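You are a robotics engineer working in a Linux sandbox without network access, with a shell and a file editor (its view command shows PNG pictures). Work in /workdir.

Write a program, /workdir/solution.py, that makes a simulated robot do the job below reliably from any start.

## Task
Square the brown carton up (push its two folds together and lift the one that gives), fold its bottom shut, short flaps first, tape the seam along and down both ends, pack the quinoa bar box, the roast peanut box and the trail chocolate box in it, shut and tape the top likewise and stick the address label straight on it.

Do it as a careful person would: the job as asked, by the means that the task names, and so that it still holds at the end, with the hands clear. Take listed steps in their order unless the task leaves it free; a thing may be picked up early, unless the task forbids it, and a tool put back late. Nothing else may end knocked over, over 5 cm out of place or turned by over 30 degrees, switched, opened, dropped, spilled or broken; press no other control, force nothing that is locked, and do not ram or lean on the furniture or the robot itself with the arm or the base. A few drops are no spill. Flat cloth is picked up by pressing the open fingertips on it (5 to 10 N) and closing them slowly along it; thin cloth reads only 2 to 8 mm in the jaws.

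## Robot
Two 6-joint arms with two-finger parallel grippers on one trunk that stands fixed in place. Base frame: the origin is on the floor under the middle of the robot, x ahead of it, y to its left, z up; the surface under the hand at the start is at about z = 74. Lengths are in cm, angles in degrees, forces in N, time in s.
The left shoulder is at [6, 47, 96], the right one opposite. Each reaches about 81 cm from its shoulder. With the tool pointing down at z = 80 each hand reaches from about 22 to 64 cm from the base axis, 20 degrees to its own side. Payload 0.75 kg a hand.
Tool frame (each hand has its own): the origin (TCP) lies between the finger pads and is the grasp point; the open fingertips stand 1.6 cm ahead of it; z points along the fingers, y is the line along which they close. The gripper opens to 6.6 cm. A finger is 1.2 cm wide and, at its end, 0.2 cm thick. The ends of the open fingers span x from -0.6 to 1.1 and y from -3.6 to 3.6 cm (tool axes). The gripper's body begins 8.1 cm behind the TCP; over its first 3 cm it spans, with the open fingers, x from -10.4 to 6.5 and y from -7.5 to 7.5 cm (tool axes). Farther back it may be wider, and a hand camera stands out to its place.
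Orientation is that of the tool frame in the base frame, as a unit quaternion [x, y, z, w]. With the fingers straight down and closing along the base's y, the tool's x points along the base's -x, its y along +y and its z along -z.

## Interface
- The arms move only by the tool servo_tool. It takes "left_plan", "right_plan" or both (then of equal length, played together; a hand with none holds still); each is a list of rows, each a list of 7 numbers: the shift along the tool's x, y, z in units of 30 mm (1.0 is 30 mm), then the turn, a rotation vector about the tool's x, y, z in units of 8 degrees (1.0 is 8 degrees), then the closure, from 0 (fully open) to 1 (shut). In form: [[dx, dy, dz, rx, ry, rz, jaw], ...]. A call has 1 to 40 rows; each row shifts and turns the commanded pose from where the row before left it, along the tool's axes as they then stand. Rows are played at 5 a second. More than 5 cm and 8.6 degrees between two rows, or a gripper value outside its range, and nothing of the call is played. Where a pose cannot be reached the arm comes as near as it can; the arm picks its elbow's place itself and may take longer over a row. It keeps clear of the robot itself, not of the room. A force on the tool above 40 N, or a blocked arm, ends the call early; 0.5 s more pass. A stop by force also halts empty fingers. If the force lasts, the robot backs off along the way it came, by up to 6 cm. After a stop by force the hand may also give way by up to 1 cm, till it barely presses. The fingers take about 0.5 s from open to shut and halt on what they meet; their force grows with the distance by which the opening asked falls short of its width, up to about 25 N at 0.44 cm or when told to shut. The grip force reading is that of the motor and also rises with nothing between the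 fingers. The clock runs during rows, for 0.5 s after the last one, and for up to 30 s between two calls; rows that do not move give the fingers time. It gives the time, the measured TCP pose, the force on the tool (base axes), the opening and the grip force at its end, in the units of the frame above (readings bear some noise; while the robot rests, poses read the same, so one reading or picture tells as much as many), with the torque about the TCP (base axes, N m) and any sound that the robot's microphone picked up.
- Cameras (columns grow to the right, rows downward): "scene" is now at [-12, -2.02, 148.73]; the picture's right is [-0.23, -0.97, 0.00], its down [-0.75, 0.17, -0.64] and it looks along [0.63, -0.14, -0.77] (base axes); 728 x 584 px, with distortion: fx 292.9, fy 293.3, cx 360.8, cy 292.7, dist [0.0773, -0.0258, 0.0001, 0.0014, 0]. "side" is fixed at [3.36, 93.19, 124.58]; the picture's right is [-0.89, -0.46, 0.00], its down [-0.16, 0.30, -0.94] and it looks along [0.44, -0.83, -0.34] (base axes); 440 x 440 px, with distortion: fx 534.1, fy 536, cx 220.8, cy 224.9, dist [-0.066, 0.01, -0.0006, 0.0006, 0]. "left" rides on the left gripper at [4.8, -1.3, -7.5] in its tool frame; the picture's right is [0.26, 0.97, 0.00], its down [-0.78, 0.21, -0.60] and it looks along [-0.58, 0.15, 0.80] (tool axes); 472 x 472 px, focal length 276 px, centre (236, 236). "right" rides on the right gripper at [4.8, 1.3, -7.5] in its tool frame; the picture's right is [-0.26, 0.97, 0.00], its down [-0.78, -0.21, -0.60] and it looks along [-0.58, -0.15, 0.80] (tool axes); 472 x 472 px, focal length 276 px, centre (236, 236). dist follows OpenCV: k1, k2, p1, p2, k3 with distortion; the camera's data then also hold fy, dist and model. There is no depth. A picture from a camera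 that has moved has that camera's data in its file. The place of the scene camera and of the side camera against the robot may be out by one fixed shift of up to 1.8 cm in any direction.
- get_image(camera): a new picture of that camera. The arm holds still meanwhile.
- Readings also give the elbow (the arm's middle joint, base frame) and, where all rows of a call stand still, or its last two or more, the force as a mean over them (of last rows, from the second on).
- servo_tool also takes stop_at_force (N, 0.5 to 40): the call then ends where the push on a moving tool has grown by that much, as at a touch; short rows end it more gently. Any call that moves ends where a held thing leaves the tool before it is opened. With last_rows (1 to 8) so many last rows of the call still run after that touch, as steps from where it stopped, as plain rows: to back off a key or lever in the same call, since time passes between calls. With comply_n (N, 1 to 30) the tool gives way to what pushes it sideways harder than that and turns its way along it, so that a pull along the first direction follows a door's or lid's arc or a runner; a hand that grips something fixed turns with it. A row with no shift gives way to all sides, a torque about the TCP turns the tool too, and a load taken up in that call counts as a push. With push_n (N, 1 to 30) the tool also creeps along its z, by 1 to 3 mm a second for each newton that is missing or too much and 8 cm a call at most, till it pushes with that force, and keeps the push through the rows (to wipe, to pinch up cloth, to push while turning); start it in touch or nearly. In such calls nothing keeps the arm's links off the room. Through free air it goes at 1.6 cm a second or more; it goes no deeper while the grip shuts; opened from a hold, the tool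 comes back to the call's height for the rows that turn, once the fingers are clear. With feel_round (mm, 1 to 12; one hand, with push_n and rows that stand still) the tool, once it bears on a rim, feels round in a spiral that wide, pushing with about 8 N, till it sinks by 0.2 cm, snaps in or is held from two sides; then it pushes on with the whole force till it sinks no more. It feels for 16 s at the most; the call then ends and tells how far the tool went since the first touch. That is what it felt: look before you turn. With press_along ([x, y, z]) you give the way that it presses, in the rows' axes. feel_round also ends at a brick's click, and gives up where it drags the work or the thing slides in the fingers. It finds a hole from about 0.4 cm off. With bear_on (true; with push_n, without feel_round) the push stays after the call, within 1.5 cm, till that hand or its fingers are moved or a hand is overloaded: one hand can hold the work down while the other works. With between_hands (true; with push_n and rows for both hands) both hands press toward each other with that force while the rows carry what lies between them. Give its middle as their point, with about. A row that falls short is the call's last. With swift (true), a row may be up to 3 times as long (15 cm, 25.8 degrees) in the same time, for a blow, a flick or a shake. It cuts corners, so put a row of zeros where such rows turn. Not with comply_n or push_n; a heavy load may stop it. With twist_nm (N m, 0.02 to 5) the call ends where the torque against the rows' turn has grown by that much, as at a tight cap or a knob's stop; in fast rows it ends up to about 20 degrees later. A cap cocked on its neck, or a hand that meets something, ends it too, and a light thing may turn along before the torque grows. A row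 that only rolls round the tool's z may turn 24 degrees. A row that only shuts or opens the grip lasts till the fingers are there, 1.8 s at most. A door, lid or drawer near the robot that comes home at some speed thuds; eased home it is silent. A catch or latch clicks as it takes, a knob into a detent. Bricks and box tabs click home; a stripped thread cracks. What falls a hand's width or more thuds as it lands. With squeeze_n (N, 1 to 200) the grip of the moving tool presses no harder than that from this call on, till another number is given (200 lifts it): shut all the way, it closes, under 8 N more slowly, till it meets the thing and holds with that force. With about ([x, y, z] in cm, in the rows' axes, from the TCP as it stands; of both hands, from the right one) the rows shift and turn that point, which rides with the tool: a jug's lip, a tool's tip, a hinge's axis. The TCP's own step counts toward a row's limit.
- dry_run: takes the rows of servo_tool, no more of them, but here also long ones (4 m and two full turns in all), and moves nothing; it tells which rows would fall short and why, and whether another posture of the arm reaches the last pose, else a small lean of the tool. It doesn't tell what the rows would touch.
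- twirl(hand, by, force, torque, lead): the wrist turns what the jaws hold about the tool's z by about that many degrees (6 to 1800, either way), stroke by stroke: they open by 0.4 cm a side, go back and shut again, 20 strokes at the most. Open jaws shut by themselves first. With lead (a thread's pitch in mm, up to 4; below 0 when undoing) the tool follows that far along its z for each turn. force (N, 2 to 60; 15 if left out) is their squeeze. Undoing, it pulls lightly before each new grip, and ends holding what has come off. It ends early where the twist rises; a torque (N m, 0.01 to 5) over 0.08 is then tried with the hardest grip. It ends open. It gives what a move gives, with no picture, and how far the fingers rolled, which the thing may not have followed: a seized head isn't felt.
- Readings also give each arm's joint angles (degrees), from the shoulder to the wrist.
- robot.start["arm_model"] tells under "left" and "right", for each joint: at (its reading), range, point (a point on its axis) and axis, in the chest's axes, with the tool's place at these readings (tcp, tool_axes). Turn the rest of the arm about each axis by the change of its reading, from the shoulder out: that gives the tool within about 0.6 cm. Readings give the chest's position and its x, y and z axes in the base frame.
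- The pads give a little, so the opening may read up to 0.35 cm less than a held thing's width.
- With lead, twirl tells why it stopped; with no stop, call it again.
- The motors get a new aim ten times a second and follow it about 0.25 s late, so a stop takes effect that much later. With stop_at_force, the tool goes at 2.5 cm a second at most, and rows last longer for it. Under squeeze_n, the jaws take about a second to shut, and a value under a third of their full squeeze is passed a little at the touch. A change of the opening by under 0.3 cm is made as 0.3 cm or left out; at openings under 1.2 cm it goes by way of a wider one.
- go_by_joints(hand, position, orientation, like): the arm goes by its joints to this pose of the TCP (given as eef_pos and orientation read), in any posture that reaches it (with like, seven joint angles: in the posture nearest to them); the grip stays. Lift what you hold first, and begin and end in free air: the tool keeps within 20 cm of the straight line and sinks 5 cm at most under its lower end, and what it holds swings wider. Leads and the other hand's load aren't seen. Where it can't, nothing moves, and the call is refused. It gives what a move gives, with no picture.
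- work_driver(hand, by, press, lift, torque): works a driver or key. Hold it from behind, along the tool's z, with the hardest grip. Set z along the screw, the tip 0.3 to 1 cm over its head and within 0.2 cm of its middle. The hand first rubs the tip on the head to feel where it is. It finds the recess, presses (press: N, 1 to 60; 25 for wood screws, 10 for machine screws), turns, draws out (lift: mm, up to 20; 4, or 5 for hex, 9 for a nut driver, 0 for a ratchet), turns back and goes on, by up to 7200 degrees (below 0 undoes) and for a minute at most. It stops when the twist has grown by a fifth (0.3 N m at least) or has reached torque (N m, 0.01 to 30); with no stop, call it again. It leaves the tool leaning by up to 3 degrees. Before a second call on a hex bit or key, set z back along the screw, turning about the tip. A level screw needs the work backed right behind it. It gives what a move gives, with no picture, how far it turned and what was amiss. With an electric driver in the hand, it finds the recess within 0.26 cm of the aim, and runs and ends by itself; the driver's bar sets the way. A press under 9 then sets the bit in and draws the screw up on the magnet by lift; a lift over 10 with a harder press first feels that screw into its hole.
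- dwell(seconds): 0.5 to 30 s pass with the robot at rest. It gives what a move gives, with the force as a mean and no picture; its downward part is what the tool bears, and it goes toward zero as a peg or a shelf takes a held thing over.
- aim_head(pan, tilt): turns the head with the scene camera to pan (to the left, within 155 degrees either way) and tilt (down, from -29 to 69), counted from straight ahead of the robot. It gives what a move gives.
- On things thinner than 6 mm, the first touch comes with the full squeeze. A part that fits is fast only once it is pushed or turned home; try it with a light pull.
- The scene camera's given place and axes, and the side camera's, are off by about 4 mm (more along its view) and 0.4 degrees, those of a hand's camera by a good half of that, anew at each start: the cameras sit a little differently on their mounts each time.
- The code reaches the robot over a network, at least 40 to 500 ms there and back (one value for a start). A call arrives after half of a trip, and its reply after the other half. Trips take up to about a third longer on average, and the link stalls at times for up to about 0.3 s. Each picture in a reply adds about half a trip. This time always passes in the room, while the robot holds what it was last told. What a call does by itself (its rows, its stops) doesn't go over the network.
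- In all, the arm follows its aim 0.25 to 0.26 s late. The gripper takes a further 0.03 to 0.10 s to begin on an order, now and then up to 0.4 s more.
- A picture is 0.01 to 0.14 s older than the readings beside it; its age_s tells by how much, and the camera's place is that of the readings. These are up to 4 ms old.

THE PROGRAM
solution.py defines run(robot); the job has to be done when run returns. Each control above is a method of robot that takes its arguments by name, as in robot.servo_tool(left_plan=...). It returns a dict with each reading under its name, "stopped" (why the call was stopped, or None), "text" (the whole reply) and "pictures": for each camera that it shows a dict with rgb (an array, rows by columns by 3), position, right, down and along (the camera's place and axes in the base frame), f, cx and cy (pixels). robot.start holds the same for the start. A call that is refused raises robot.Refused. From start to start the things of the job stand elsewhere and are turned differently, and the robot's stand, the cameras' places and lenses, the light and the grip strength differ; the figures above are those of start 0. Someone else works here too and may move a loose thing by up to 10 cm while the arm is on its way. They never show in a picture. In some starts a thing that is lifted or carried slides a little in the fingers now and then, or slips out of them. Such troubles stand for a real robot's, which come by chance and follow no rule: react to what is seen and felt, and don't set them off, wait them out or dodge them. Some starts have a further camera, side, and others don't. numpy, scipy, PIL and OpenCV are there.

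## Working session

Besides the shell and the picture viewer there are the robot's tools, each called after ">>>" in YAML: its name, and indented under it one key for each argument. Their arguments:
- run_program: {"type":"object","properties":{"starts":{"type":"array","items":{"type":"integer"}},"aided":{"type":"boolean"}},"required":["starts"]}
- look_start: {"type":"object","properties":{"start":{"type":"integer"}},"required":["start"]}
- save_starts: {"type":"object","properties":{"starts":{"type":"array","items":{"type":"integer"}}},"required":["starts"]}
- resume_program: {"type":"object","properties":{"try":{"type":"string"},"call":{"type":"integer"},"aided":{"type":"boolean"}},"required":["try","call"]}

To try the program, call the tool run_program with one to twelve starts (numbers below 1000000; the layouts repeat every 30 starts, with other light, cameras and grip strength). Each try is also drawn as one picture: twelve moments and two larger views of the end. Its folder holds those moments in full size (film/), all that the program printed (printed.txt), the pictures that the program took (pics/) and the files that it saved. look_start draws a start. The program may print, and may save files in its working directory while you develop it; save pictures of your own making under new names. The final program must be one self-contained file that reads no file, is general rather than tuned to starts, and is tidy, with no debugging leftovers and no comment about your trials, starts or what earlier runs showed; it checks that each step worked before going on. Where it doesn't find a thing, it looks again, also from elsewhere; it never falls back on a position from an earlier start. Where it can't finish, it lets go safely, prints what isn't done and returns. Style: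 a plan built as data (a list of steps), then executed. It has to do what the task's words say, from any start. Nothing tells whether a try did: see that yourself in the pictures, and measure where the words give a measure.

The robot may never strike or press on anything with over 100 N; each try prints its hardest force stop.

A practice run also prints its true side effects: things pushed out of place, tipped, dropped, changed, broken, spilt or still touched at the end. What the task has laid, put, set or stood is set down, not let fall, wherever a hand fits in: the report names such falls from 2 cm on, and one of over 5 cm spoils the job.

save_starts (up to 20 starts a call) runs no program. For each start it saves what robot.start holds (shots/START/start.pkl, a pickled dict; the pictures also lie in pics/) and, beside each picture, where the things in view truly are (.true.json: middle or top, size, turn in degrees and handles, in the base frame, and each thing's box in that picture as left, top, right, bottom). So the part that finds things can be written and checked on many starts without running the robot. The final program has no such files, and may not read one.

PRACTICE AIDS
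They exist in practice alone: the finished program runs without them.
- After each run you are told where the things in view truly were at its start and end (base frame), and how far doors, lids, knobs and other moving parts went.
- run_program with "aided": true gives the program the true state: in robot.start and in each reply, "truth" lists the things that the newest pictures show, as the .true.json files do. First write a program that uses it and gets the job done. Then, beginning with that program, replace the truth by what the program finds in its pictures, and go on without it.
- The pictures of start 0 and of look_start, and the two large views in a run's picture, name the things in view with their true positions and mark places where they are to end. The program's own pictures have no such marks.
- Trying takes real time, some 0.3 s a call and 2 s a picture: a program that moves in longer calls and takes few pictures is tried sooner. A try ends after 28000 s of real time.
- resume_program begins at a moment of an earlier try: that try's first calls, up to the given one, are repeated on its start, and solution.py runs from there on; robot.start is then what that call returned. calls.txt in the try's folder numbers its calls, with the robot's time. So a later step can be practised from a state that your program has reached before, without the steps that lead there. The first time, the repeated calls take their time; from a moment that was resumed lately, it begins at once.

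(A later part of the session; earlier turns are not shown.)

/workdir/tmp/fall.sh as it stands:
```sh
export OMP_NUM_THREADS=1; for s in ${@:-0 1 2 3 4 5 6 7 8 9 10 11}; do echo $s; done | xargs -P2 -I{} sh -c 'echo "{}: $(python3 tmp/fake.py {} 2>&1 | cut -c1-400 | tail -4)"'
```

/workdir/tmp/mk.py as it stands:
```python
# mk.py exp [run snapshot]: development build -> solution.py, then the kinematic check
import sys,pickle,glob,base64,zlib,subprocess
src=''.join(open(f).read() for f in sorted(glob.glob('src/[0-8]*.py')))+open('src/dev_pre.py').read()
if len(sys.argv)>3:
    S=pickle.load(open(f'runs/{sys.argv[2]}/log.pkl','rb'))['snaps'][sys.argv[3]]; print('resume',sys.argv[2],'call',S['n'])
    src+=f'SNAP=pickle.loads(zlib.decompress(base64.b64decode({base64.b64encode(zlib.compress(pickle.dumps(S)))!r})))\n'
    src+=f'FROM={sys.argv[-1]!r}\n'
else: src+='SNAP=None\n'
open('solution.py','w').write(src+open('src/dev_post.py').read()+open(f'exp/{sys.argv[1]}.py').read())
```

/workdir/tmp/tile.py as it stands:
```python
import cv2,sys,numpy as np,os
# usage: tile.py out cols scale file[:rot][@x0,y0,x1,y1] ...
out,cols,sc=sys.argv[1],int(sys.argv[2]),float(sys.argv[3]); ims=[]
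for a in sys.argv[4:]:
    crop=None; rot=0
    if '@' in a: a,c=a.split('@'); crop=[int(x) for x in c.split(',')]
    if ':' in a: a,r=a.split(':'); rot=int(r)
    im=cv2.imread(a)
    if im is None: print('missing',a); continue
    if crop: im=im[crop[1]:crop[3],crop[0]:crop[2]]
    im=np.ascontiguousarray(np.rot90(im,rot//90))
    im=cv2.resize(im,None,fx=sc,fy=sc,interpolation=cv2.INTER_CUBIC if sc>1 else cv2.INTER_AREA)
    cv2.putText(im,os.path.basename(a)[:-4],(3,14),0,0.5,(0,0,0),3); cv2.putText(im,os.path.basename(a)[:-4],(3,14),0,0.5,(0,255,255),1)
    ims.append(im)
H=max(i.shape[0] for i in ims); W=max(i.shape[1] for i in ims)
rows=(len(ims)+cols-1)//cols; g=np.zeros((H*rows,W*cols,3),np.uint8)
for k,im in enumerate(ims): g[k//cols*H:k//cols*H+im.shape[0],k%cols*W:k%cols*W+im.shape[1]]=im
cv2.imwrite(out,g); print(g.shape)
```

View /workdir/tmp/a.png

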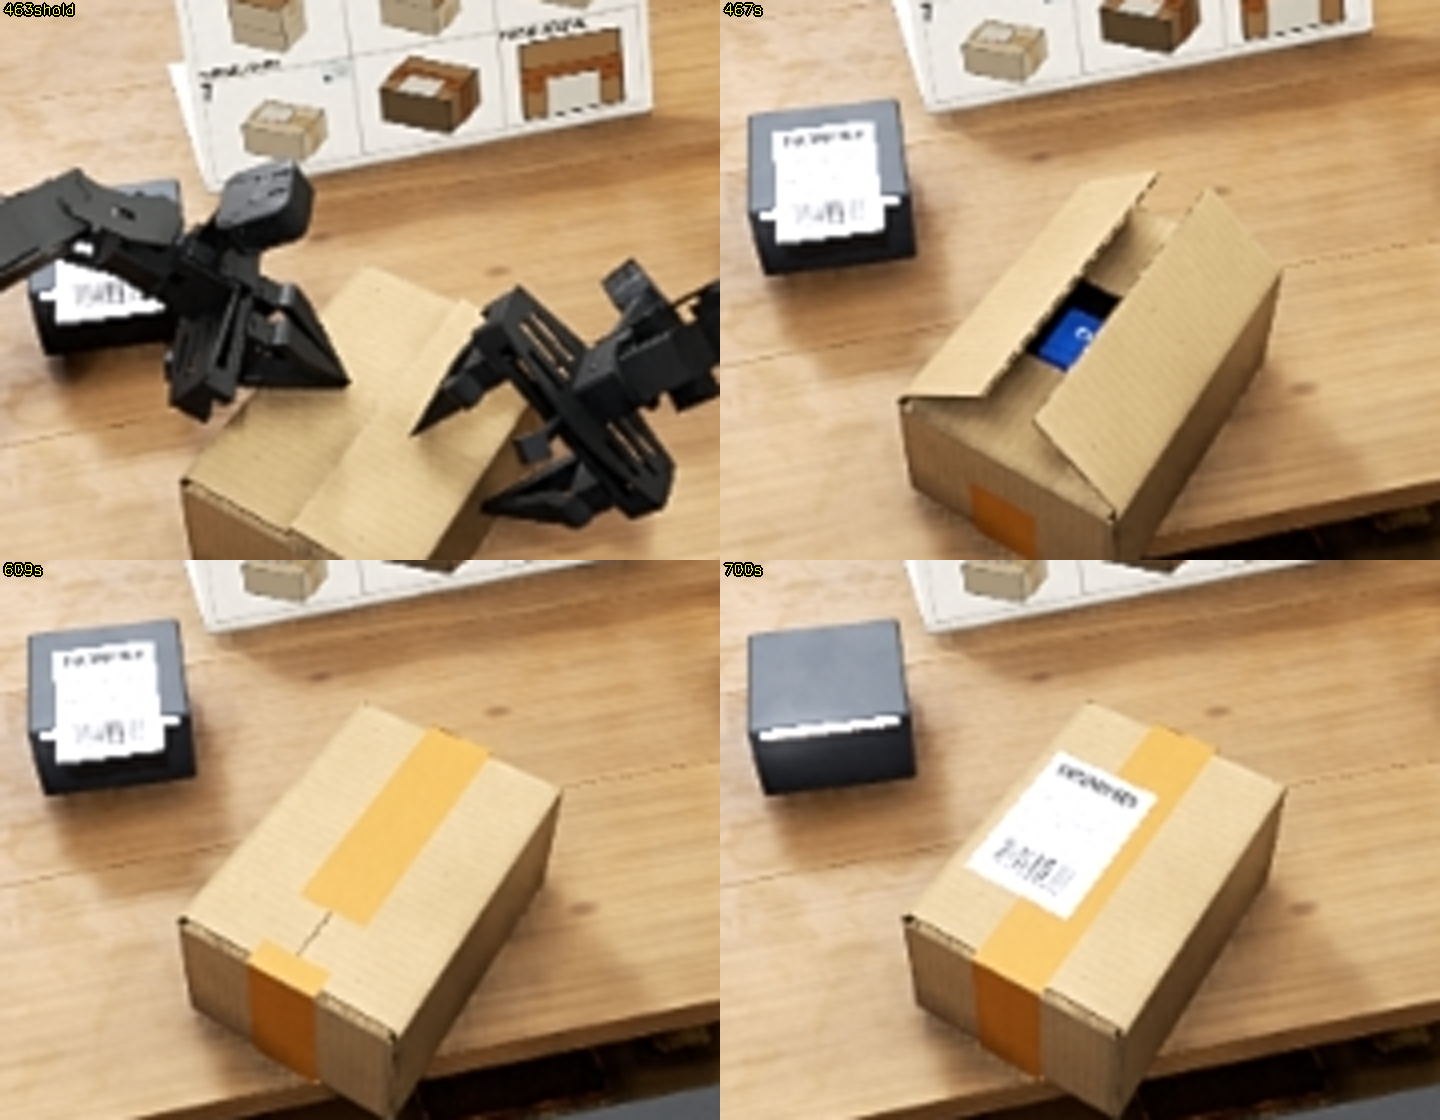

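```bash
cd /workdir && python3 tmp/mk.py diag && sh tmp/fall.sh 2 4 17 19 && cp -r src src_097
```

```text
2: end at call 530 26 stick_label 
4: end at call 526 26 stick_label 
19:   File "/workdir/tmp/fake.py", line 30, in <module>
    s=sys.argv[1]; r=pickle.load(open(f'/workdir/shots/{s}/start.pkl','rb')); r['text']=''; r['truth']=[t for f in glob.glob(f'/workdir/shots/{s}/pics/*.true.json') for t in json.load(open(f))['things']]
                                 ~~~~^^^^^^^^^^^^^^^^^^^^^^^^^^^^^^^^^^^^^^
FileNotFoundError: [Errno 2] No such file or directory: '/workdir/shots/19/start.pkl'
17:   File "/workdir/tmp/fake.py", line 30, in <module>
    s=sys.argv[1]; r=pickle.load(open(f'/workdir/shots/{s}/start.pkl','rb')); r['text']=''; r['truth']=[t for f in glob.glob(f'/workdir/shots/{s}/pics/*.true.json') for t in json.load(open(f))['things']]
                                 ~~~~^^^^^^^^^^^^^^^^^^^^^^^^^^^^^^^^^^^^^^
FileNotFoundError: [Errno 2] No such file or directory: '/workdir/shots/17/start.pkl'
```

>>> run_program:
  starts: [47,49,51,32,34,38,39,40,41,52,53,54]
  aided: true

```text
start 47: the program ran to its end; ended at 980 s after 381 calls; force stops 0; side effects: quinoa bar box was let fall 3 cm into its place; picture: runs/097_start47/film.png
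truly, at the start (base frame, cm): brown carton middle [50.5, -26.1, 74.2], turned -105.0 degrees; quinoa bar box middle [35.0, -8.9, 75.9], turned -19.0 degrees; brown carton inside top [46.2, -25.0, 81.8], turned -105.0 degrees; roast peanut box middle [37.8, 2.4, 76.0], turned -16.0 degrees; trail chocolate box middle [47.8, -3.8, 75.5], turned -89.0 degrees; address label middle [55.7, -5.3, 81.5], turned -93.0 degrees; brown carton back bottom flap middle [38.1, -38.4, 75.1], turned to 0.0 degrees (shut 90.0, open 0.0); brown carton right bottom flap middle [37.6, -41.9, 74.4], turned to -0.0 degrees (shut 90.0, open 0.0); brown carton front bottom flap middle [42.0, -23.9, 74.2], turned to 0.0 degrees (shut 90.0, open 0.0); brown carton back wall middle [46.7, -40.6, 75.1], turned to 178.0 degrees (shut 90.0, open 0.0); brown carton left bottom flap middle [43.2, -20.6, 74.8], turned to 0.0 degrees (shut 90.0, open 0.0); brown carton left wall middle [51.4, -22.7, 74.8], turned to 2.0 degrees (shut 90.0, open 0.0); brown carton back top flap middle [55.3, -42.9, 75.1], turned to 0.0 degrees (shut 90.0, open 0.0); brown carton front top flap middle [59.1, -28.4, 74.2], turned to 0.0 degrees (shut 90.0, open 0.0); brown carton left top flap middle [59.7, -24.9, 74.8], turned to 0.0 degrees (shut 90.0, open 0.0); label feeder middle [58.3, -5.4, 77.7], turned -93.0 degrees
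truly, at the end (base frame, cm): brown carton middle [35.4, 6.5, 79.2], turned -7.0 degrees; quinoa bar box middle [38.6, 22.9, 75.9], turned -90.0 degrees; brown carton inside top [34.4, -1.1, 74.8], turned -7.0 degrees; roast peanut box middle [32.5, 21.1, 76.0], turned -90.0 degrees; trail chocolate box middle [52.0, 19.9, 75.5], turned -90.0 degrees; address label middle [55.7, -5.3, 81.5], turned -93.0 degrees; red tape gun middle [52.0, -68.3, 76.9], turned 12.0 degrees; brown carton front top flap middle [35.6, 8.5, 87.6], turned to -31.6 degrees (shut 90.0, open 0.0)
truly, parts that move: brown carton back bottom flap turns from 90 (shut) to 0 (open) degrees: 0 at the start, -22.8 to 90.4 on the way, 90.2 at the end; brown carton right bottom flap turns from 90 (shut) to 0 (open) degrees: -0 at the start, -0 to 151 on the way, 90 at the end; brown carton front bottom flap turns from 90 (shut) to 0 (open) degrees: 0 at the start, -21.6 to 90.4 on the way, 90.3 at the end; brown carton back wall turns from 90 (shut) to 0 (open) degrees: 178 at the start, 45 to 178 on the way, 92.4 at the end; brown carton left bottom flap turns from 90 (shut) to 0 (open) degrees: 0 at the start, 0 to 151.9 on the way, 90 at the end; brown carton left wall turns from 90 (shut) to 0 (open) degrees: 2 at the start, 2 to 135 on the way, 87.6 at the end; brown carton back top flap turns from 90 (shut) to 0 (open) degrees: 0 at the start, -72 to 7.4 on the way, -40.1 at the end; brown carton front top flap turns from 90 (shut) to 0 (open) degrees: 0 at the start, -56.4 to 3.2 on the way, -31.6 at the end
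#339 16 pack TROUBLE the move was stopped: stopped in row 1 (left hand): the held thing left the tool; the commanded pose is now the measured one
#353 16 pack TROUBLE the quinoa bar box is out of reach
#364 16 pack TROUBLE the quinoa bar box is out of reach
#375 16 pack TROUBLE the quinoa bar box is out of reach
GAVE UP pack the quinoa bar box the quinoa bar box is out of reach
end at call 381 16 pack

start 49: the program ran to its end; ended at 1626 s after 563 calls; force stops 0; side effects: none; picture: runs/097_start49/film.png
truly, at the start (base frame, cm): brown carton middle [43.3, -31.0, 74.2], turned -91.0 degrees; quinoa bar box middle [35.0, -13.4, 75.9], turned 7.0 degrees; brown carton inside top [38.9, -30.9, 81.8], turned -91.0 degrees; roast peanut box middle [36.0, -2.2, 76.0], turned -18.0 degrees; trail chocolate box middle [46.5, -10.0, 75.5], turned -94.0 degrees; address label middle [57.6, -8.5, 81.5], turned -70.0 degrees; brown carton back bottom flap middle [34.1, -45.8, 75.1], turned to 0.0 degrees (shut 90.0, open 0.0); brown carton right bottom flap middle [34.4, -49.3, 74.4], turned to -0.0 degrees (shut 90.0, open 0.0); brown carton front bottom flap middle [34.4, -30.8, 74.2], turned to 0.0 degrees (shut 90.0, open 0.0); brown carton back wall middle [43.0, -46.0, 75.1], turned to 178.0 degrees (shut 90.0, open 0.0); brown carton left bottom flap middle [34.9, -27.3, 74.8], turned to 0.0 degrees (shut 90.0, open 0.0); brown carton right wall middle [42.9, -49.5, 74.4], turned to 2.0 degrees (shut 90.0, open 0.0); brown carton left wall middle [43.4, -27.5, 74.8], turned to 2.0 degrees (shut 90.0, open 0.0); brown carton back top flap middle [51.9, -46.2, 75.1], turned to 0.0 degrees (shut 90.0, open 0.0); brown carton right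 top flap middle [51.4, -49.7, 74.4], turned to -0.0 degrees (shut 90.0, open 0.0); brown carton front top flap middle [52.2, -31.2, 74.2], turned to 0.0 degrees (shut 90.0, open 0.0)
truly, at the end (base frame, cm): brown carton middle [38.3, -9.2, 79.2], turned -31.0 degrees; quinoa bar box middle [32.7, -18.7, 76.6], turned -31.0 degrees; brown carton inside top [34.3, -15.8, 74.8], turned -31.0 degrees; roast peanut box middle [35.9, -13.3, 76.5], turned -29.0 degrees; trail chocolate box middle [34.0, -16.9, 80.1], turned -121.0 degrees; address label middle [36.2, -13.2, 84.5], turned -118.0 degrees; red tape gun middle [57.0, -71.9, 76.9], turned 2.0 degrees
truly, parts that move: brown carton back bottom flap turns from 90 (shut) to 0 (open) degrees: 0 at the start, -21.6 to 90.4 on the way, 90 at the end; brown carton right bottom flap turns from 90 (shut) to 0 (open) degrees: -0 at the start, -0 to 150.9 on the way, 89.7 at the end; brown carton front bottom flap turns from 90 (shut) to 0 (open) degrees: 0 at the start, -21 to 90.5 on the way, 90 at the end; brown carton back wall turns from 90 (shut) to 0 (open) degrees: 178 at the start, 45 to 178 on the way, 91.3 at the end; brown carton left bottom flap turns from 90 (shut) to 0 (open) degrees: 0 at the start, 0 to 151.7 on the way, 89.7 at the end; brown carton right wall turns from 90 (shut) to 0 (open) degrees: 2 at the start, 2 to 135 on the way, 88.7 at the end; brown carton left wall turns from 90 (shut) to 0 (open) degrees: 2 at the start, 2 to 135 on the way, 88.7 at the end; brown carton back top flap turns from 90 (shut) to 0 (open) degrees: 0 at the start, -70 to 90.4 on the way, 90.3 at the end
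end at call 563 26 stick_label

start 51: the program ran to its end; ended at 2049 s after 714 calls; force stops 1, the hardest at 41 N; side effects: none; picture: runs/097_start51/film.png
truly, at the start (base frame, cm): quinoa bar box middle [41.5, 2.0, 75.9], turned 0.0 degrees; brown carton inside top [47.0, -17.5, 81.8], turned -90.0 degrees; roast peanut box middle [42.5, 12.0, 76.0], turned 0.0 degrees; trail chocolate box middle [52.5, 6.0, 75.5], turned -90.0 degrees; address label middle [62.9, 6.0, 81.5], turned -90.0 degrees; brown carton left bottom flap middle [43.0, -14.0, 74.8], turned to 0.0 degrees (shut 90.0, open 0.0); brown carton front bottom flap middle [42.6, -17.5, 74.2], turned to 0.0 degrees (shut 90.0, open 0.0); brown carton back bottom flap middle [42.6, -32.5, 75.1], turned to 0.0 degrees (shut 90.0, open 0.0); brown carton left wall middle [51.5, -14.0, 74.8], turned to 2.0 degrees (shut 90.0, open 0.0); brown carton right bottom flap middle [43.0, -36.0, 74.4], turned to -0.0 degrees (shut 90.0, open 0.0); brown carton back wall middle [51.5, -32.5, 75.1], turned to 178.0 degrees (shut 90.0, open 0.0); label feeder middle [65.5, 6.0, 77.7], turned -90.0 degrees; brown carton right wall middle [51.5, -36.0, 74.4], turned to 2.0 degrees (shut 90.0, open 0.0); brown carton left top flap middle [60.0, -14.0, 74.8], turned to 0.0 degrees (shut 90.0, open 0.0); brown carton front top flap middle [60.4, -17.5, 74.2], turned to 0.0 degrees (shut 90.0, open 0.0)
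truly, at the end (base frame, cm): quinoa bar box middle [39.1, -16.0, 76.6], turned -40.0 degrees; brown carton inside top [41.5, -13.3, 74.8], turned -40.0 degrees; roast peanut box middle [43.2, -11.7, 76.7], turned -39.0 degrees; trail chocolate box middle [40.5, -14.6, 80.2], turned -129.0 degrees; address label middle [43.5, -11.1, 84.5], turned -128.0 degrees; red tape gun middle [55.5, -54.8, 76.9], turned 10.0 degrees
truly, parts that move: brown carton left bottom flap turns from 90 (shut) to 0 (open) degrees: 0 at the start, 0 to 151.5 on the way, 89.7 at the end; brown carton front bottom flap turns from 90 (shut) to 0 (open) degrees: 0 at the start, -20.6 to 90.4 on the way, 90 at the end; brown carton back bottom flap turns from 90 (shut) to 0 (open) degrees: 0 at the start, -22.4 to 90.4 on the way, 90 at the end; brown carton left wall turns from 90 (shut) to 0 (open) degrees: 2 at the start, 2 to 135 on the way, 88.5 at the end; brown carton right bottom flap turns from 90 (shut) to 0 (open) degrees: -0 at the start, -0 to 151.2 on the way, 89.7 at the end; brown carton back wall turns from 90 (shut) to 0 (open) degrees: 178 at the start, 45 to 178 on the way, 91.5 at the end; brown carton right wall turns from 90 (shut) to 0 (open) degrees: 2 at the start, 2 to 135 on the way, 88.5 at the end; brown carton left top flap turns from 90 (shut) to 0 (open) degrees: 0 at the start, 0 to 151.7 on the way, 91.8 at the end
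#207 10 set_short TROUBLE the move was stopped: stopped in row 1 (right hand): the force on the tool passed its limit at 41 N (the readings are from after the stop); the comman
#562 25 check_tape TROUBLE the tape has gaps
#628 25 check_tape TROUBLE the tape has gaps
end at call 714 26 stick_label

start 32: the program ran to its end; ended at 1571 s after 546 calls; force stops 0; side effects: none; picture: runs/097_start32/film.png
truly, at the start (base frame, cm): quinoa bar box middle [42.3, 0.4, 75.9], turned 27.0 degrees; brown carton inside top [48.0, -25.2, 81.8], turned -74.0 degrees; roast peanut box middle [42.6, 10.8, 76.0], turned -6.0 degrees; trail chocolate box middle [53.1, 4.9, 75.5], turned -102.0 degrees; address label middle [63.0, 5.8, 81.5], turned -72.0 degrees; brown carton left bottom flap middle [43.2, -22.9, 74.8], turned to 0.0 degrees (shut 90.0, open 0.0); brown carton front bottom flap middle [43.8, -26.4, 74.2], turned to 0.0 degrees (shut 90.0, open 0.0); brown carton left wall middle [51.4, -20.6, 74.8], turned to 2.0 degrees (shut 90.0, open 0.0); brown carton back bottom flap middle [47.8, -40.8, 75.1], turned to 0.0 degrees (shut 90.0, open 0.0); brown carton left top flap middle [59.6, -18.3, 74.8], turned to 0.0 degrees (shut 90.0, open 0.0); brown carton front top flap middle [60.9, -21.6, 74.2], turned to 0.0 degrees (shut 90.0, open 0.0); brown carton right bottom flap middle [49.1, -44.1, 74.4], turned to -0.0 degrees (shut 90.0, open 0.0); brown carton back wall middle [56.4, -38.4, 75.1], turned to 178.0 degrees (shut 90.0, open 0.0); brown carton right wall middle [57.3, -41.8, 74.4], turned to 2.0 degrees (shut 90.0, open 0.0); brown carton back top flap middle [64.9, -36.1, 75.1], turned to 0.0 degrees (shut 90.0, open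 0.0); brown carton right top flap middle [65.5, -39.5, 74.4], turned to -0.0 degrees (shut 90.0, open 0.0)
truly, at the end (base frame, cm): quinoa bar box middle [39.8, -13.8, 76.6], turned -40.0 degrees; brown carton inside top [41.8, -11.7, 74.8], turned -42.0 degrees; roast peanut box middle [43.9, -10.2, 76.5], turned -42.0 degrees; trail chocolate box middle [40.9, -12.9, 80.1], turned -131.0 degrees; address label middle [43.6, -9.6, 84.5], turned -133.0 degrees
truly, parts that move: brown carton left bottom flap turns from 90 (shut) to 0 (open) degrees: 0 at the start, 0 to 151.7 on the way, 89.7 at the end; brown carton front bottom flap turns from 90 (shut) to 0 (open) degrees: 0 at the start, -21 to 90.5 on the way, 90 at the end; brown carton left wall turns from 90 (shut) to 0 (open) degrees: 2 at the start, 2 to 135 on the way, 88.4 at the end; brown carton back bottom flap turns from 90 (shut) to 0 (open) degrees: 0 at the start, -21 to 90.4 on the way, 90 at the end; brown carton left top flap turns from 90 (shut) to 0 (open) degrees: 0 at the start, 0 to 151.9 on the way, 92 at the end; brown carton front top flap turns from 90 (shut) to 0 (open) degrees: 0 at the start, -55 to 90.4 on the way, 90.4 at the end; brown carton right bottom flap turns from 90 (shut) to 0 (open) degrees: -0 at the start, -0 to 151.4 on the way, 89.7 at the end; brown carton back wall turns from 90 (shut) to 0 (open) degrees: 178 at the start, 45 to 178 on the way, 91.6 at the end
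end at call 546 26 stick_label

start 34: the program ran to its end; ended at 1561 s after 578 calls; force stops 0; side effects: none; picture: runs/097_start34/film.png
truly, at the start (base frame, cm): brown carton middle [46.1, -16.0, 74.2], turned -96.0 degrees; quinoa bar box middle [41.3, 0.7, 75.9], turned 9.0 degrees; brown carton inside top [41.7, -15.6, 81.8], turned -96.0 degrees; roast peanut box middle [42.8, 10.5, 76.0], turned 8.0 degrees; trail chocolate box middle [53.1, 8.0, 75.5], turned -100.0 degrees; address label middle [62.7, 5.5, 81.5], turned -95.0 degrees; brown carton left bottom flap middle [38.0, -11.7, 74.8], turned to 0.0 degrees (shut 90.0, open 0.0); brown carton back bottom flap middle [35.8, -30.1, 75.1], turned to 0.0 degrees (shut 90.0, open 0.0); brown carton back wall middle [44.6, -31.0, 75.1], turned to 178.0 degrees (shut 90.0, open 0.0); brown carton right bottom flap middle [35.8, -33.6, 74.4], turned to -0.0 degrees (shut 90.0, open 0.0); brown carton left wall middle [46.5, -12.6, 74.8], turned to 2.0 degrees (shut 90.0, open 0.0); brown carton front bottom flap middle [37.3, -15.2, 74.2], turned to 0.0 degrees (shut 90.0, open 0.0); brown carton right wall middle [44.3, -34.5, 74.4], turned to 2.0 degrees (shut 90.0, open 0.0); brown carton back top flap middle [53.4, -31.9, 75.1], turned to 0.0 degrees (shut 90.0, open 0.0); brown carton right top flap middle [52.7, -35.3, 74.4], turned to -0.0 degrees (shut 90.0, open 0.0); label feeder middle [65.3, 5.2, 77.7], turned -95.0 degrees
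truly, at the end (base frame, cm): quinoa bar box middle [40.3, -14.1, 76.6], turned -41.0 degrees; brown carton inside top [41.8, -11.6, 74.8], turned -42.0 degrees; roast peanut box middle [43.7, -10.0, 76.5], turned -41.0 degrees; trail chocolate box middle [41.2, -13.2, 80.1], turned -132.0 degrees; address label middle [43.8, -9.4, 84.5], turned -132.0 degrees; red tape gun middle [62.8, -57.5, 76.9], turned 7.0 degrees
truly, parts that move: brown carton left bottom flap turns from 90 (shut) to 0 (open) degrees: 0 at the start, 0 to 151.6 on the way, 89.7 at the end; brown carton back bottom flap turns from 90 (shut) to 0 (open) degrees: 0 at the start, -18.9 to 90.4 on the way, 90 at the end; brown carton back wall turns from 90 (shut) to 0 (open) degrees: 178 at the start, 45 to 178 on the way, 92.6 at the end; brown carton right bottom flap turns from 90 (shut) to 0 (open) degrees: -0 at the start, -0 to 151.5 on the way, 89.7 at the end; brown carton left wall turns from 90 (shut) to 0 (open) degrees: 2 at the start, 2 to 135 on the way, 87.4 at the end; brown carton front bottom flap turns from 90 (shut) to 0 (open) degrees: 0 at the start, -20.2 to 90.4 on the way, 90 at the end; brown carton right wall turns from 90 (shut) to 0 (open) degrees: 2 at the start, 2 to 135 on the way, 87.4 at the end; brown carton back top flap turns from 90 (shut) to 0 (open) degrees: 0 at the start, -69.2 to 90.4 on the way, 90.2 at the end
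end at call 578 26 stick_label

start 38: the program ran to its end; ended at 1594 s after 546 calls; force stops 0; side effects: none; picture: runs/097_start38/film.png
truly, at the start (base frame, cm): brown carton middle [48.2, -18.4, 74.2], turned -83.0 degrees; quinoa bar box middle [40.5, 3.8, 75.9], turned 8.0 degrees; brown carton inside top [43.8, -19.0, 81.8], turned -83.0 degrees; roast peanut box middle [42.3, 12.0, 76.0], turned 3.0 degrees; trail chocolate box middle [52.7, 7.4, 75.5], turned -66.0 degrees; address label middle [64.2, 8.9, 81.5], turned -109.0 degrees; brown carton left bottom flap middle [39.3, -16.0, 74.8], turned to 0.0 degrees (shut 90.0, open 0.0); brown carton front bottom flap middle [39.4, -19.6, 74.2], turned to 0.0 degrees (shut 90.0, open 0.0); brown carton back bottom flap middle [41.3, -34.4, 75.1], turned to 0.0 degrees (shut 90.0, open 0.0); brown carton left wall middle [47.8, -15.0, 74.8], turned to 2.0 degrees (shut 90.0, open 0.0); brown carton right bottom flap middle [42.1, -37.9, 74.4], turned to -0.0 degrees (shut 90.0, open 0.0); brown carton back wall middle [50.1, -33.3, 75.1], turned to 178.0 degrees (shut 90.0, open 0.0); brown carton right wall middle [50.5, -36.8, 74.4], turned to 2.0 degrees (shut 90.0, open 0.0); brown carton left top flap middle [56.2, -13.9, 74.8], turned to 0.0 degrees (shut 90.0, open 0.0); brown carton front top flap middle [57.0, -17.3, 74.2], turned to 0.0 degrees (shut 90.0, open 0.0); brown carton back top flap middle [58.9, -32.2, 75.1], turned to 0.0 degrees (shut 90.0, open 0.0)
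truly, at the end (base frame, cm): quinoa bar box middle [39.2, -15.4, 76.6], turned -41.0 degrees; brown carton inside top [41.4, -12.9, 74.8], turned -41.0 degrees; roast peanut box middle [43.7, -10.7, 76.7], turned -40.0 degrees; trail chocolate box middle [40.7, -13.8, 80.1], turned -131.0 degrees; address label middle [43.2, -10.6, 84.5], turned -131.0 degrees; red tape gun middle [58.0, -60.1, 76.9], turned 6.0 degrees
truly, parts that move: brown carton left bottom flap turns from 90 (shut) to 0 (open) degrees: 0 at the start, 0 to 150.9 on the way, 89.7 at the end; brown carton front bottom flap turns from 90 (shut) to 0 (open) degrees: 0 at the start, -20.3 to 90.4 on the way, 90 at the end; brown carton back bottom flap turns from 90 (shut) to 0 (open) degrees: 0 at the start, -19.3 to 90.4 on the way, 90 at the end; brown carton left wall turns from 90 (shut) to 0 (open) degrees: 2 at the start, 2 to 135 on the way, 87.6 at the end; brown carton right bottom flap turns from 90 (shut) to 0 (open) degrees: -0 at the start, -0 to 151.3 on the way, 89.7 at the end; brown carton back wall turns from 90 (shut) to 0 (open) degrees: 178 at the start, 45 to 178 on the way, 92.4 at the end; brown carton right wall turns from 90 (shut) to 0 (open) degrees: 2 at the start, 2 to 135 on the way, 87.6 at the end; brown carton left top flap turns from 90 (shut) to 0 (open) degrees: 0 at the start, 0 to 151.4 on the way, 91.7 at the end
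end at call 546 26 stick_label

start 39: the program ran to its end; ended at 1624 s after 561 calls; force stops 0; side effects: none; picture: runs/097_start39/film.png
truly, at the start (base frame, cm): quinoa bar box middle [36.3, -7.0, 75.9], turned 14.0 degrees; brown carton inside top [41.1, -25.8, 81.8], turned -104.0 degrees; roast peanut box middle [37.3, 1.4, 76.0], turned 9.0 degrees; trail chocolate box middle [45.9, -5.5, 75.5], turned -86.0 degrees; address label middle [56.2, -3.9, 81.5], turned -106.0 degrees; brown carton back wall middle [41.8, -41.4, 75.1], turned to 178.0 degrees (shut 90.0, open 0.0); brown carton back bottom flap middle [33.2, -39.2, 75.1], turned to 0.0 degrees (shut 90.0, open 0.0); brown carton back top flap middle [50.4, -43.5, 75.1], turned to 0.0 degrees (shut 90.0, open 0.0); brown carton left wall middle [46.3, -23.4, 74.8], turned to 2.0 degrees (shut 90.0, open 0.0); brown carton front bottom flap middle [36.8, -24.7, 74.2], turned to 0.0 degrees (shut 90.0, open 0.0); brown carton front top flap middle [54.1, -29.0, 74.2], turned to 0.0 degrees (shut 90.0, open 0.0); brown carton left bottom flap middle [38.1, -21.4, 74.8], turned to 0.0 degrees (shut 90.0, open 0.0); brown carton left top flap middle [54.5, -25.5, 74.8], turned to 0.0 degrees (shut 90.0, open 0.0); red tape gun middle [49.2, -62.9, 76.9], turned 3.0 degrees; leaflet middle [80.2, -36.3, 87.3], turned -94.0 degrees; label feeder middle [58.7, -4.6, 77.7], turned -106.0 degrees
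truly, at the end (base frame, cm): quinoa bar box middle [35.0, -16.8, 76.6], turned -45.0 degrees; brown carton inside top [36.9, -14.0, 74.8], turned -43.0 degrees; roast peanut box middle [38.8, -12.3, 76.7], turned -41.0 degrees; trail chocolate box middle [36.1, -15.3, 80.2], turned -133.0 degrees; address label middle [38.8, -11.9, 84.5], turned -133.0 degrees; red tape gun middle [49.4, -62.9, 76.9], turned 4.0 degrees
truly, parts that move: brown carton back wall turns from 90 (shut) to 0 (open) degrees: 178 at the start, 45 to 178 on the way, 92.6 at the end; brown carton back bottom flap turns from 90 (shut) to 0 (open) degrees: 0 at the start, -21.8 to 90.4 on the way, 90 at the end; brown carton back top flap turns from 90 (shut) to 0 (open) degrees: 0 at the start, -70.5 to 90.4 on the way, 90.2 at the end; brown carton left wall turns from 90 (shut) to 0 (open) degrees: 2 at the start, 2 to 135 on the way, 87.4 at the end; brown carton front bottom flap turns from 90 (shut) to 0 (open) degrees: 0 at the start, -20.8 to 90.4 on the way, 90 at the end; brown carton front top flap turns from 90 (shut) to 0 (open) degrees: 0 at the start, -57 to 90.4 on the way, 90.3 at the end; brown carton left bottom flap turns from 90 (shut) to 0 (open) degrees: 0 at the start, 0 to 151.6 on the way, 89.7 at the end; brown carton left top flap turns from 90 (shut) to 0 (open) degrees: 0 at the start, -0.1 to 150.3 on the way, 91 at the end
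end at call 561 26 stick_label

start 40: the program ran to its end; ended at 1514 s after 563 calls; force stops 0; side effects: none; picture: runs/097_start40/film.png
truly, at the start (base frame, cm): brown carton middle [53.3, -17.0, 74.2], turned -101.0 degrees; quinoa bar box middle [40.7, 2.6, 75.9], turned -1.0 degrees; brown carton inside top [49.0, -16.2, 81.8], turned -101.0 degrees; roast peanut box middle [41.8, 12.8, 76.0], turned -19.0 degrees; trail chocolate box middle [52.5, 4.0, 75.5], turned -67.0 degrees; address label middle [63.2, 4.7, 81.5], turned -74.0 degrees; brown carton left bottom flap middle [45.7, -12.0, 74.8], turned to 0.0 degrees (shut 90.0, open 0.0); brown carton front bottom flap middle [44.6, -15.3, 74.2], turned to 0.0 degrees (shut 90.0, open 0.0); brown carton left wall middle [54.0, -13.6, 74.8], turned to 2.0 degrees (shut 90.0, open 0.0); label feeder middle [65.7, 5.4, 77.7], turned -74.0 degrees; brown carton back bottom flap middle [41.8, -30.1, 75.1], turned to 0.0 degrees (shut 90.0, open 0.0); brown carton right bottom flap middle [41.5, -33.6, 74.4], turned to -0.0 degrees (shut 90.0, open 0.0); brown carton left top flap middle [62.4, -15.2, 74.8], turned to 0.0 degrees (shut 90.0, open 0.0); brown carton back wall middle [50.5, -31.7, 75.1], turned to 178.0 degrees (shut 90.0, open 0.0)
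truly, at the end (base frame, cm): brown carton middle [47.5, -6.7, 79.2], turned -44.0 degrees; quinoa bar box middle [40.2, -14.6, 76.6], turned -43.0 degrees; brown carton inside top [42.2, -12.2, 74.8], turned -44.0 degrees; roast peanut box middle [43.9, -10.5, 76.5], turned -44.0 degrees; trail chocolate box middle [41.3, -13.6, 80.1], turned -133.0 degrees; address label middle [44.4, -9.5, 84.5], turned -133.0 degrees; red tape gun middle [61.9, -60.2, 76.9], turned 1.0 degrees
truly, parts that move: brown carton left bottom flap turns from 90 (shut) to 0 (open) degrees: 0 at the start, 0 to 151.8 on the way, 89.7 at the end; brown carton front bottom flap turns from 90 (shut) to 0 (open) degrees: 0 at the start, -19.9 to 90.8 on the way, 90 at the end; brown carton left wall turns from 90 (shut) to 0 (open) degrees: 2 at the start, 2 to 135 on the way, 90.4 at the end; brown carton back bottom flap turns from 90 (shut) to 0 (open) degrees: 0 at the start, -19.2 to 90.6 on the way, 90 at the end; brown carton right bottom flap turns from 90 (shut) to 0 (open) degrees: -0 at the start, -0 to 151.3 on the way, 89.7 at the end; brown carton left top flap turns from 90 (shut) to 0 (open) degrees: 0 at the start, 0 to 151.9 on the way, 93.6 at the end; brown carton back wall turns from 90 (shut) to 0 (open) degrees: 178 at the start, 45 to 178 on the way, 89.6 at the end; brown carton back top flap turns from 90 (shut) to 0 (open) degrees: 0 at the start, -70.2 to 90.6 on the way, 90.5 at the end
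end at call 563 26 stick_label

start 41: the program ran to its end; ended at 997 s after 357 calls; force stops 0; side effects: none; picture: runs/097_start41/film.png
truly, at the start (base frame, cm): brown carton middle [49.2, -19.1, 74.2], turned -77.0 degrees; quinoa bar box middle [41.9, 0.1, 75.9], turned -12.0 degrees; brown carton inside top [44.9, -20.1, 81.8], turned -77.0 degrees; roast peanut box middle [41.8, 12.0, 76.0], turned 17.0 degrees; trail chocolate box middle [52.9, 5.3, 75.5], turned -85.0 degrees; address label middle [61.7, 5.7, 81.5], turned -101.0 degrees; brown carton left bottom flap middle [40.1, -17.6, 74.8], turned to 0.0 degrees (shut 90.0, open 0.0); brown carton front bottom flap middle [40.6, -21.2, 74.2], turned to 0.0 degrees (shut 90.0, open 0.0); brown carton left wall middle [48.4, -15.7, 74.8], turned to 2.0 degrees (shut 90.0, open 0.0); brown carton back bottom flap middle [44.0, -35.7, 75.1], turned to 0.0 degrees (shut 90.0, open 0.0); brown carton right bottom flap middle [45.2, -39.1, 74.4], turned to -0.0 degrees (shut 90.0, open 0.0); brown carton back wall middle [52.6, -33.7, 75.1], turned to 178.0 degrees (shut 90.0, open 0.0); label feeder middle [64.2, 5.2, 77.7], turned -101.0 degrees; brown carton left top flap middle [56.7, -13.8, 74.8], turned to 0.0 degrees (shut 90.0, open 0.0); brown carton front top flap middle [57.9, -17.1, 74.2], turned to 0.0 degrees (shut 90.0, open 0.0); brown carton right wall middle [53.4, -37.2, 74.4], turned to 2.0 degrees (shut 90.0, open 0.0)
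truly, at the end (base frame, cm): brown carton middle [45.7, 0.0, 85.4], turned -100.0 degrees; quinoa bar box middle [46.9, 31.2, 75.9], turned -90.0 degrees; brown carton inside top [48.7, -8.3, 85.1], turned -100.0 degrees; roast peanut box middle [37.4, 31.5, 76.0], turned -89.0 degrees; trail chocolate box middle [56.2, 30.3, 75.5], turned -89.0 degrees; address label middle [61.7, 5.7, 81.5], turned -101.0 degrees; red tape gun middle [56.7, -56.3, 76.9], turned 7.0 degrees
truly, parts that move: brown carton left bottom flap turns from 90 (shut) to 0 (open) degrees: 0 at the start, 0 to 151.2 on the way, 90.5 at the end; brown carton front bottom flap turns from 90 (shut) to 0 (open) degrees: 0 at the start, -21.3 to 90.4 on the way, 90.3 at the end; brown carton left wall turns from 90 (shut) to 0 (open) degrees: 2 at the start, 2 to 135 on the way, 87.7 at the end; brown carton back bottom flap turns from 90 (shut) to 0 (open) degrees: 0 at the start, -21.3 to 90.4 on the way, 90.2 at the end; brown carton right bottom flap turns from 90 (shut) to 0 (open) degrees: -0 at the start, -0 to 151 on the way, 90.2 at the end; brown carton back wall turns from 90 (shut) to 0 (open) degrees: 178 at the start, 45 to 178 on the way, 92.3 at the end; brown carton left top flap turns from 90 (shut) to 0 (open) degrees: 0 at the start, 0 to 1.2 on the way, 1.2 at the end; brown carton front top flap turns from 90 (shut) to 0 (open) degrees: 0 at the start, -1.8 to 12.1 on the way, 1.3 at the end
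#309 14 turn_over TROUBLE the carton was not found
#323 14 turn_over TROUBLE the carton was not found
#337 14 turn_over TROUBLE the carton was not found
#351 14 turn_over TROUBLE the carton was not found
GAVE UP turn the carton over the carton was not found
end at call 357 14 turn_over

start 52: the program ran to its end; ended at 1668 s after 579 calls; force stops 0; side effects: none; picture: runs/097_start52/film.png
truly, at the start (base frame, cm): quinoa bar box middle [41.5, 2.0, 75.9], turned 0.0 degrees; brown carton inside top [47.0, -17.5, 81.8], turned -90.0 degrees; roast peanut box middle [42.5, 12.0, 76.0], turned 0.0 degrees; trail chocolate box middle [52.5, 6.0, 75.5], turned -90.0 degrees; address label middle [62.9, 6.0, 81.5], turned -90.0 degrees; brown carton back bottom flap middle [42.6, -32.5, 75.1], turned to 0.0 degrees (shut 90.0, open 0.0); brown carton right bottom flap middle [43.0, -36.0, 74.4], turned to -0.0 degrees (shut 90.0, open 0.0); brown carton front bottom flap middle [42.6, -17.5, 74.2], turned to 0.0 degrees (shut 90.0, open 0.0); brown carton back wall middle [51.5, -32.5, 75.1], turned to 178.0 degrees (shut 90.0, open 0.0); brown carton left bottom flap middle [43.0, -14.0, 74.8], turned to 0.0 degrees (shut 90.0, open 0.0); brown carton right wall middle [51.5, -36.0, 74.4], turned to 2.0 degrees (shut 90.0, open 0.0); brown carton left wall middle [51.5, -14.0, 74.8], turned to 2.0 degrees (shut 90.0, open 0.0); brown carton back top flap middle [60.4, -32.5, 75.1], turned to 0.0 degrees (shut 90.0, open 0.0); brown carton right top flap middle [60.0, -36.0, 74.4], turned to -0.0 degrees (shut 90.0, open 0.0); brown carton front top flap middle [60.4, -17.5, 74.2], turned to 0.0 degrees (shut 90.0, open 0.0); brown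 carton left top flap middle [60.0, -14.0, 74.8], turned to 0.0 degrees (shut 90.0, open 0.0)
truly, at the end (base frame, cm): quinoa bar box middle [39.3, -14.6, 76.6], turned -40.0 degrees; brown carton inside top [41.6, -12.1, 74.8], turned -39.0 degrees; roast peanut box middle [43.3, -10.1, 76.5], turned -39.0 degrees; trail chocolate box middle [41.2, -13.3, 80.1], turned -130.0 degrees; address label middle [43.4, -9.7, 84.5], turned -128.0 degrees; red tape gun middle [55.5, -55.0, 76.9], turned 10.0 degrees
truly, parts that move: brown carton back bottom flap turns from 90 (shut) to 0 (open) degrees: 0 at the start, -20.4 to 90.5 on the way, 90 at the end; brown carton right bottom flap turns from 90 (shut) to 0 (open) degrees: -0 at the start, -0 to 150.9 on the way, 89.7 at the end; brown carton front bottom flap turns from 90 (shut) to 0 (open) degrees: 0 at the start, -22.8 to 90.4 on the way, 90 at the end; brown carton back wall turns from 90 (shut) to 0 (open) degrees: 178 at the start, 45 to 178 on the way, 91 at the end; brown carton left bottom flap turns from 90 (shut) to 0 (open) degrees: 0 at the start, 0 to 151.4 on the way, 89.7 at the end; brown carton right wall turns from 90 (shut) to 0 (open) degrees: 2 at the start, 2 to 135 on the way, 89 at the end; brown carton left wall turns from 90 (shut) to 0 (open) degrees: 2 at the start, 2 to 135 on the way, 89 at the end; brown carton back top flap turns from 90 (shut) to 0 (open) degrees: 0 at the start, -70.5 to 90.4 on the way, 90.3 at the end
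#158 8 fold_short TROUBLE a flap has sprung back
end at call 579 26 stick_label

start 53: the program ran to its end; ended at 1684 s after 557 calls; force stops 0; side effects: none; picture: runs/097_start53/film.png
truly, at the start (base frame, cm): quinoa bar box middle [41.5, 2.0, 75.9], turned 0.0 degrees; brown carton inside top [47.0, -17.5, 81.8], turned -90.0 degrees; roast peanut box middle [42.5, 12.0, 76.0], turned 0.0 degrees; trail chocolate box middle [52.5, 6.0, 75.5], turned -90.0 degrees; address label middle [62.9, 6.0, 81.5], turned -90.0 degrees; brown carton left bottom flap middle [43.0, -14.0, 74.8], turned to 0.0 degrees (shut 90.0, open 0.0); brown carton front bottom flap middle [42.6, -17.5, 74.2], turned to 0.0 degrees (shut 90.0, open 0.0); brown carton left wall middle [51.5, -14.0, 74.8], turned to 2.0 degrees (shut 90.0, open 0.0); brown carton back bottom flap middle [42.6, -32.5, 75.1], turned to 0.0 degrees (shut 90.0, open 0.0); brown carton right bottom flap middle [43.0, -36.0, 74.4], turned to -0.0 degrees (shut 90.0, open 0.0); brown carton back wall middle [51.5, -32.5, 75.1], turned to 178.0 degrees (shut 90.0, open 0.0); brown carton left top flap middle [60.0, -14.0, 74.8], turned to 0.0 degrees (shut 90.0, open 0.0); brown carton right wall middle [51.5, -36.0, 74.4], turned to 2.0 degrees (shut 90.0, open 0.0); brown carton front top flap middle [60.4, -17.5, 74.2], turned to 0.0 degrees (shut 90.0, open 0.0); brown carton back top flap middle [60.4, -32.5, 75.1], turned to 0.0 degrees (shut 90.0, open 0.0); brown carton right top flap middle [60.0, -36.0, 74.4], turned to -0.0 degrees (shut 90.0, open 0.0)
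truly, at the end (base frame, cm): quinoa bar box middle [39.2, -15.9, 76.6], turned -44.0 degrees; brown carton inside top [41.3, -13.3, 74.8], turned -44.0 degrees; roast peanut box middle [43.5, -11.5, 76.5], turned -44.0 degrees; trail chocolate box middle [40.6, -14.3, 80.1], turned -134.0 degrees; address label middle [43.1, -11.3, 84.5], turned -132.0 degrees; red tape gun middle [55.6, -55.5, 76.9], turned 11.0 degrees
truly, parts that move: brown carton left bottom flap turns from 90 (shut) to 0 (open) degrees: 0 at the start, 0 to 151.7 on the way, 89.7 at the end; brown carton front bottom flap turns from 90 (shut) to 0 (open) degrees: 0 at the start, -20.2 to 90.4 on the way, 90 at the end; brown carton left wall turns from 90 (shut) to 0 (open) degrees: 2 at the start, 2 to 135 on the way, 87.8 at the end; brown carton back bottom flap turns from 90 (shut) to 0 (open) degrees: 0 at the start, -21.8 to 90.4 on the way, 90 at the end; brown carton right bottom flap turns from 90 (shut) to 0 (open) degrees: -0 at the start, -0 to 151.7 on the way, 89.7 at the end; brown carton back wall turns from 90 (shut) to 0 (open) degrees: 178 at the start, 45 to 178 on the way, 92.2 at the end; brown carton left top flap turns from 90 (shut) to 0 (open) degrees: 0 at the start, 0 to 151.2 on the way, 91.6 at the end; brown carton right wall turns from 90 (shut) to 0 (open) degrees: 2 at the start, 2 to 135 on the way, 87.8 at the end
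end at call 557 26 stick_label

start 54: the program ran to its end; ended at 1593 s after 572 calls; force stops 0; side effects: none; picture: runs/097_start54/film.png
truly, at the start (base frame, cm): quinoa bar box middle [41.5, 2.0, 75.9], turned 0.0 degrees; brown carton inside top [47.0, -17.5, 81.8], turned -90.0 degrees; roast peanut box middle [42.5, 12.0, 76.0], turned 0.0 degrees; trail chocolate box middle [52.5, 6.0, 75.5], turned -90.0 degrees; address label middle [62.9, 6.0, 81.5], turned -90.0 degrees; brown carton back bottom flap middle [42.6, -32.5, 75.1], turned to 0.0 degrees (shut 90.0, open 0.0); brown carton front bottom flap middle [42.6, -17.5, 74.2], turned to 0.0 degrees (shut 90.0, open 0.0); brown carton left bottom flap middle [43.0, -14.0, 74.8], turned to 0.0 degrees (shut 90.0, open 0.0); brown carton back wall middle [51.5, -32.5, 75.1], turned to 178.0 degrees (shut 90.0, open 0.0); brown carton right bottom flap middle [43.0, -36.0, 74.4], turned to -0.0 degrees (shut 90.0, open 0.0); brown carton left wall middle [51.5, -14.0, 74.8], turned to 2.0 degrees (shut 90.0, open 0.0); brown carton right wall middle [51.5, -36.0, 74.4], turned to 2.0 degrees (shut 90.0, open 0.0); brown carton back top flap middle [60.4, -32.5, 75.1], turned to 0.0 degrees (shut 90.0, open 0.0); brown carton front top flap middle [60.4, -17.5, 74.2], turned to 0.0 degrees (shut 90.0, open 0.0); brown carton left top flap middle [60.0, -14.0, 74.8], turned to 0.0 degrees (shut 90.0, open 0.0); brown carton right top flap middle [60.0, -36.0, 74.4], turned to -0.0 degrees (shut 90.0, open 0.0)
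truly, at the end (base frame, cm): quinoa bar box middle [39.9, -15.0, 76.6], turned -45.0 degrees; brown carton inside top [41.7, -12.3, 74.8], turned -44.0 degrees; roast peanut box middle [44.0, -10.3, 76.5], turned -44.0 degrees; trail chocolate box middle [41.0, -13.6, 80.1], turned -133.0 degrees; address label middle [43.6, -10.4, 84.5], turned -135.0 degrees; red tape gun middle [56.2, -55.9, 76.9], turned 11.0 degrees
truly, parts that move: brown carton back bottom flap turns from 90 (shut) to 0 (open) degrees: 0 at the start, -21.2 to 90.4 on the way, 90 at the end; brown carton front bottom flap turns from 90 (shut) to 0 (open) degrees: 0 at the start, -20.6 to 90.4 on the way, 90 at the end; brown carton left bottom flap turns from 90 (shut) to 0 (open) degrees: 0 at the start, 0 to 152 on the way, 89.7 at the end; brown carton back wall turns from 90 (shut) to 0 (open) degrees: 178 at the start, 45 to 178 on the way, 91.7 at the end; brown carton right bottom flap turns from 90 (shut) to 0 (open) degrees: -0 at the start, -0 to 151.1 on the way, 89.7 at the end; brown carton left wall turns from 90 (shut) to 0 (open) degrees: 2 at the start, 2 to 135 on the way, 88.3 at the end; brown carton right wall turns from 90 (shut) to 0 (open) degrees: 2 at the start, 2 to 135 on the way, 88.3 at the end; brown carton back top flap turns from 90 (shut) to 0 (open) degrees: 0 at the start, -70.9 to 90.4 on the way, 90.3 at the end
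#158 8 fold_short TROUBLE a flap has sprung back
end at call 572 26 stick_label
```

```bash
cd /workdir; cat > tmp/fin.sh <<'E'
# fin.sh PREFIX: last scene picture of each run
a=""; for d in runs/$1_*; do f=$(ls $d/pics/*scene*.png | tail -1); cp $f tmp/$(basename $d).png; a="$a tmp/$(basename $d).png@270,225,450,385"; done; python3 tmp/tile.py tmp/a.png 4 2.4 $a
E
ls runs/097_start54/pics | tail -4; sh tmp/fin.sh 097
```

```text
591_scene.json
591_scene.png
604_scene.json
604_scene.png
(1152, 1728, 3)
```

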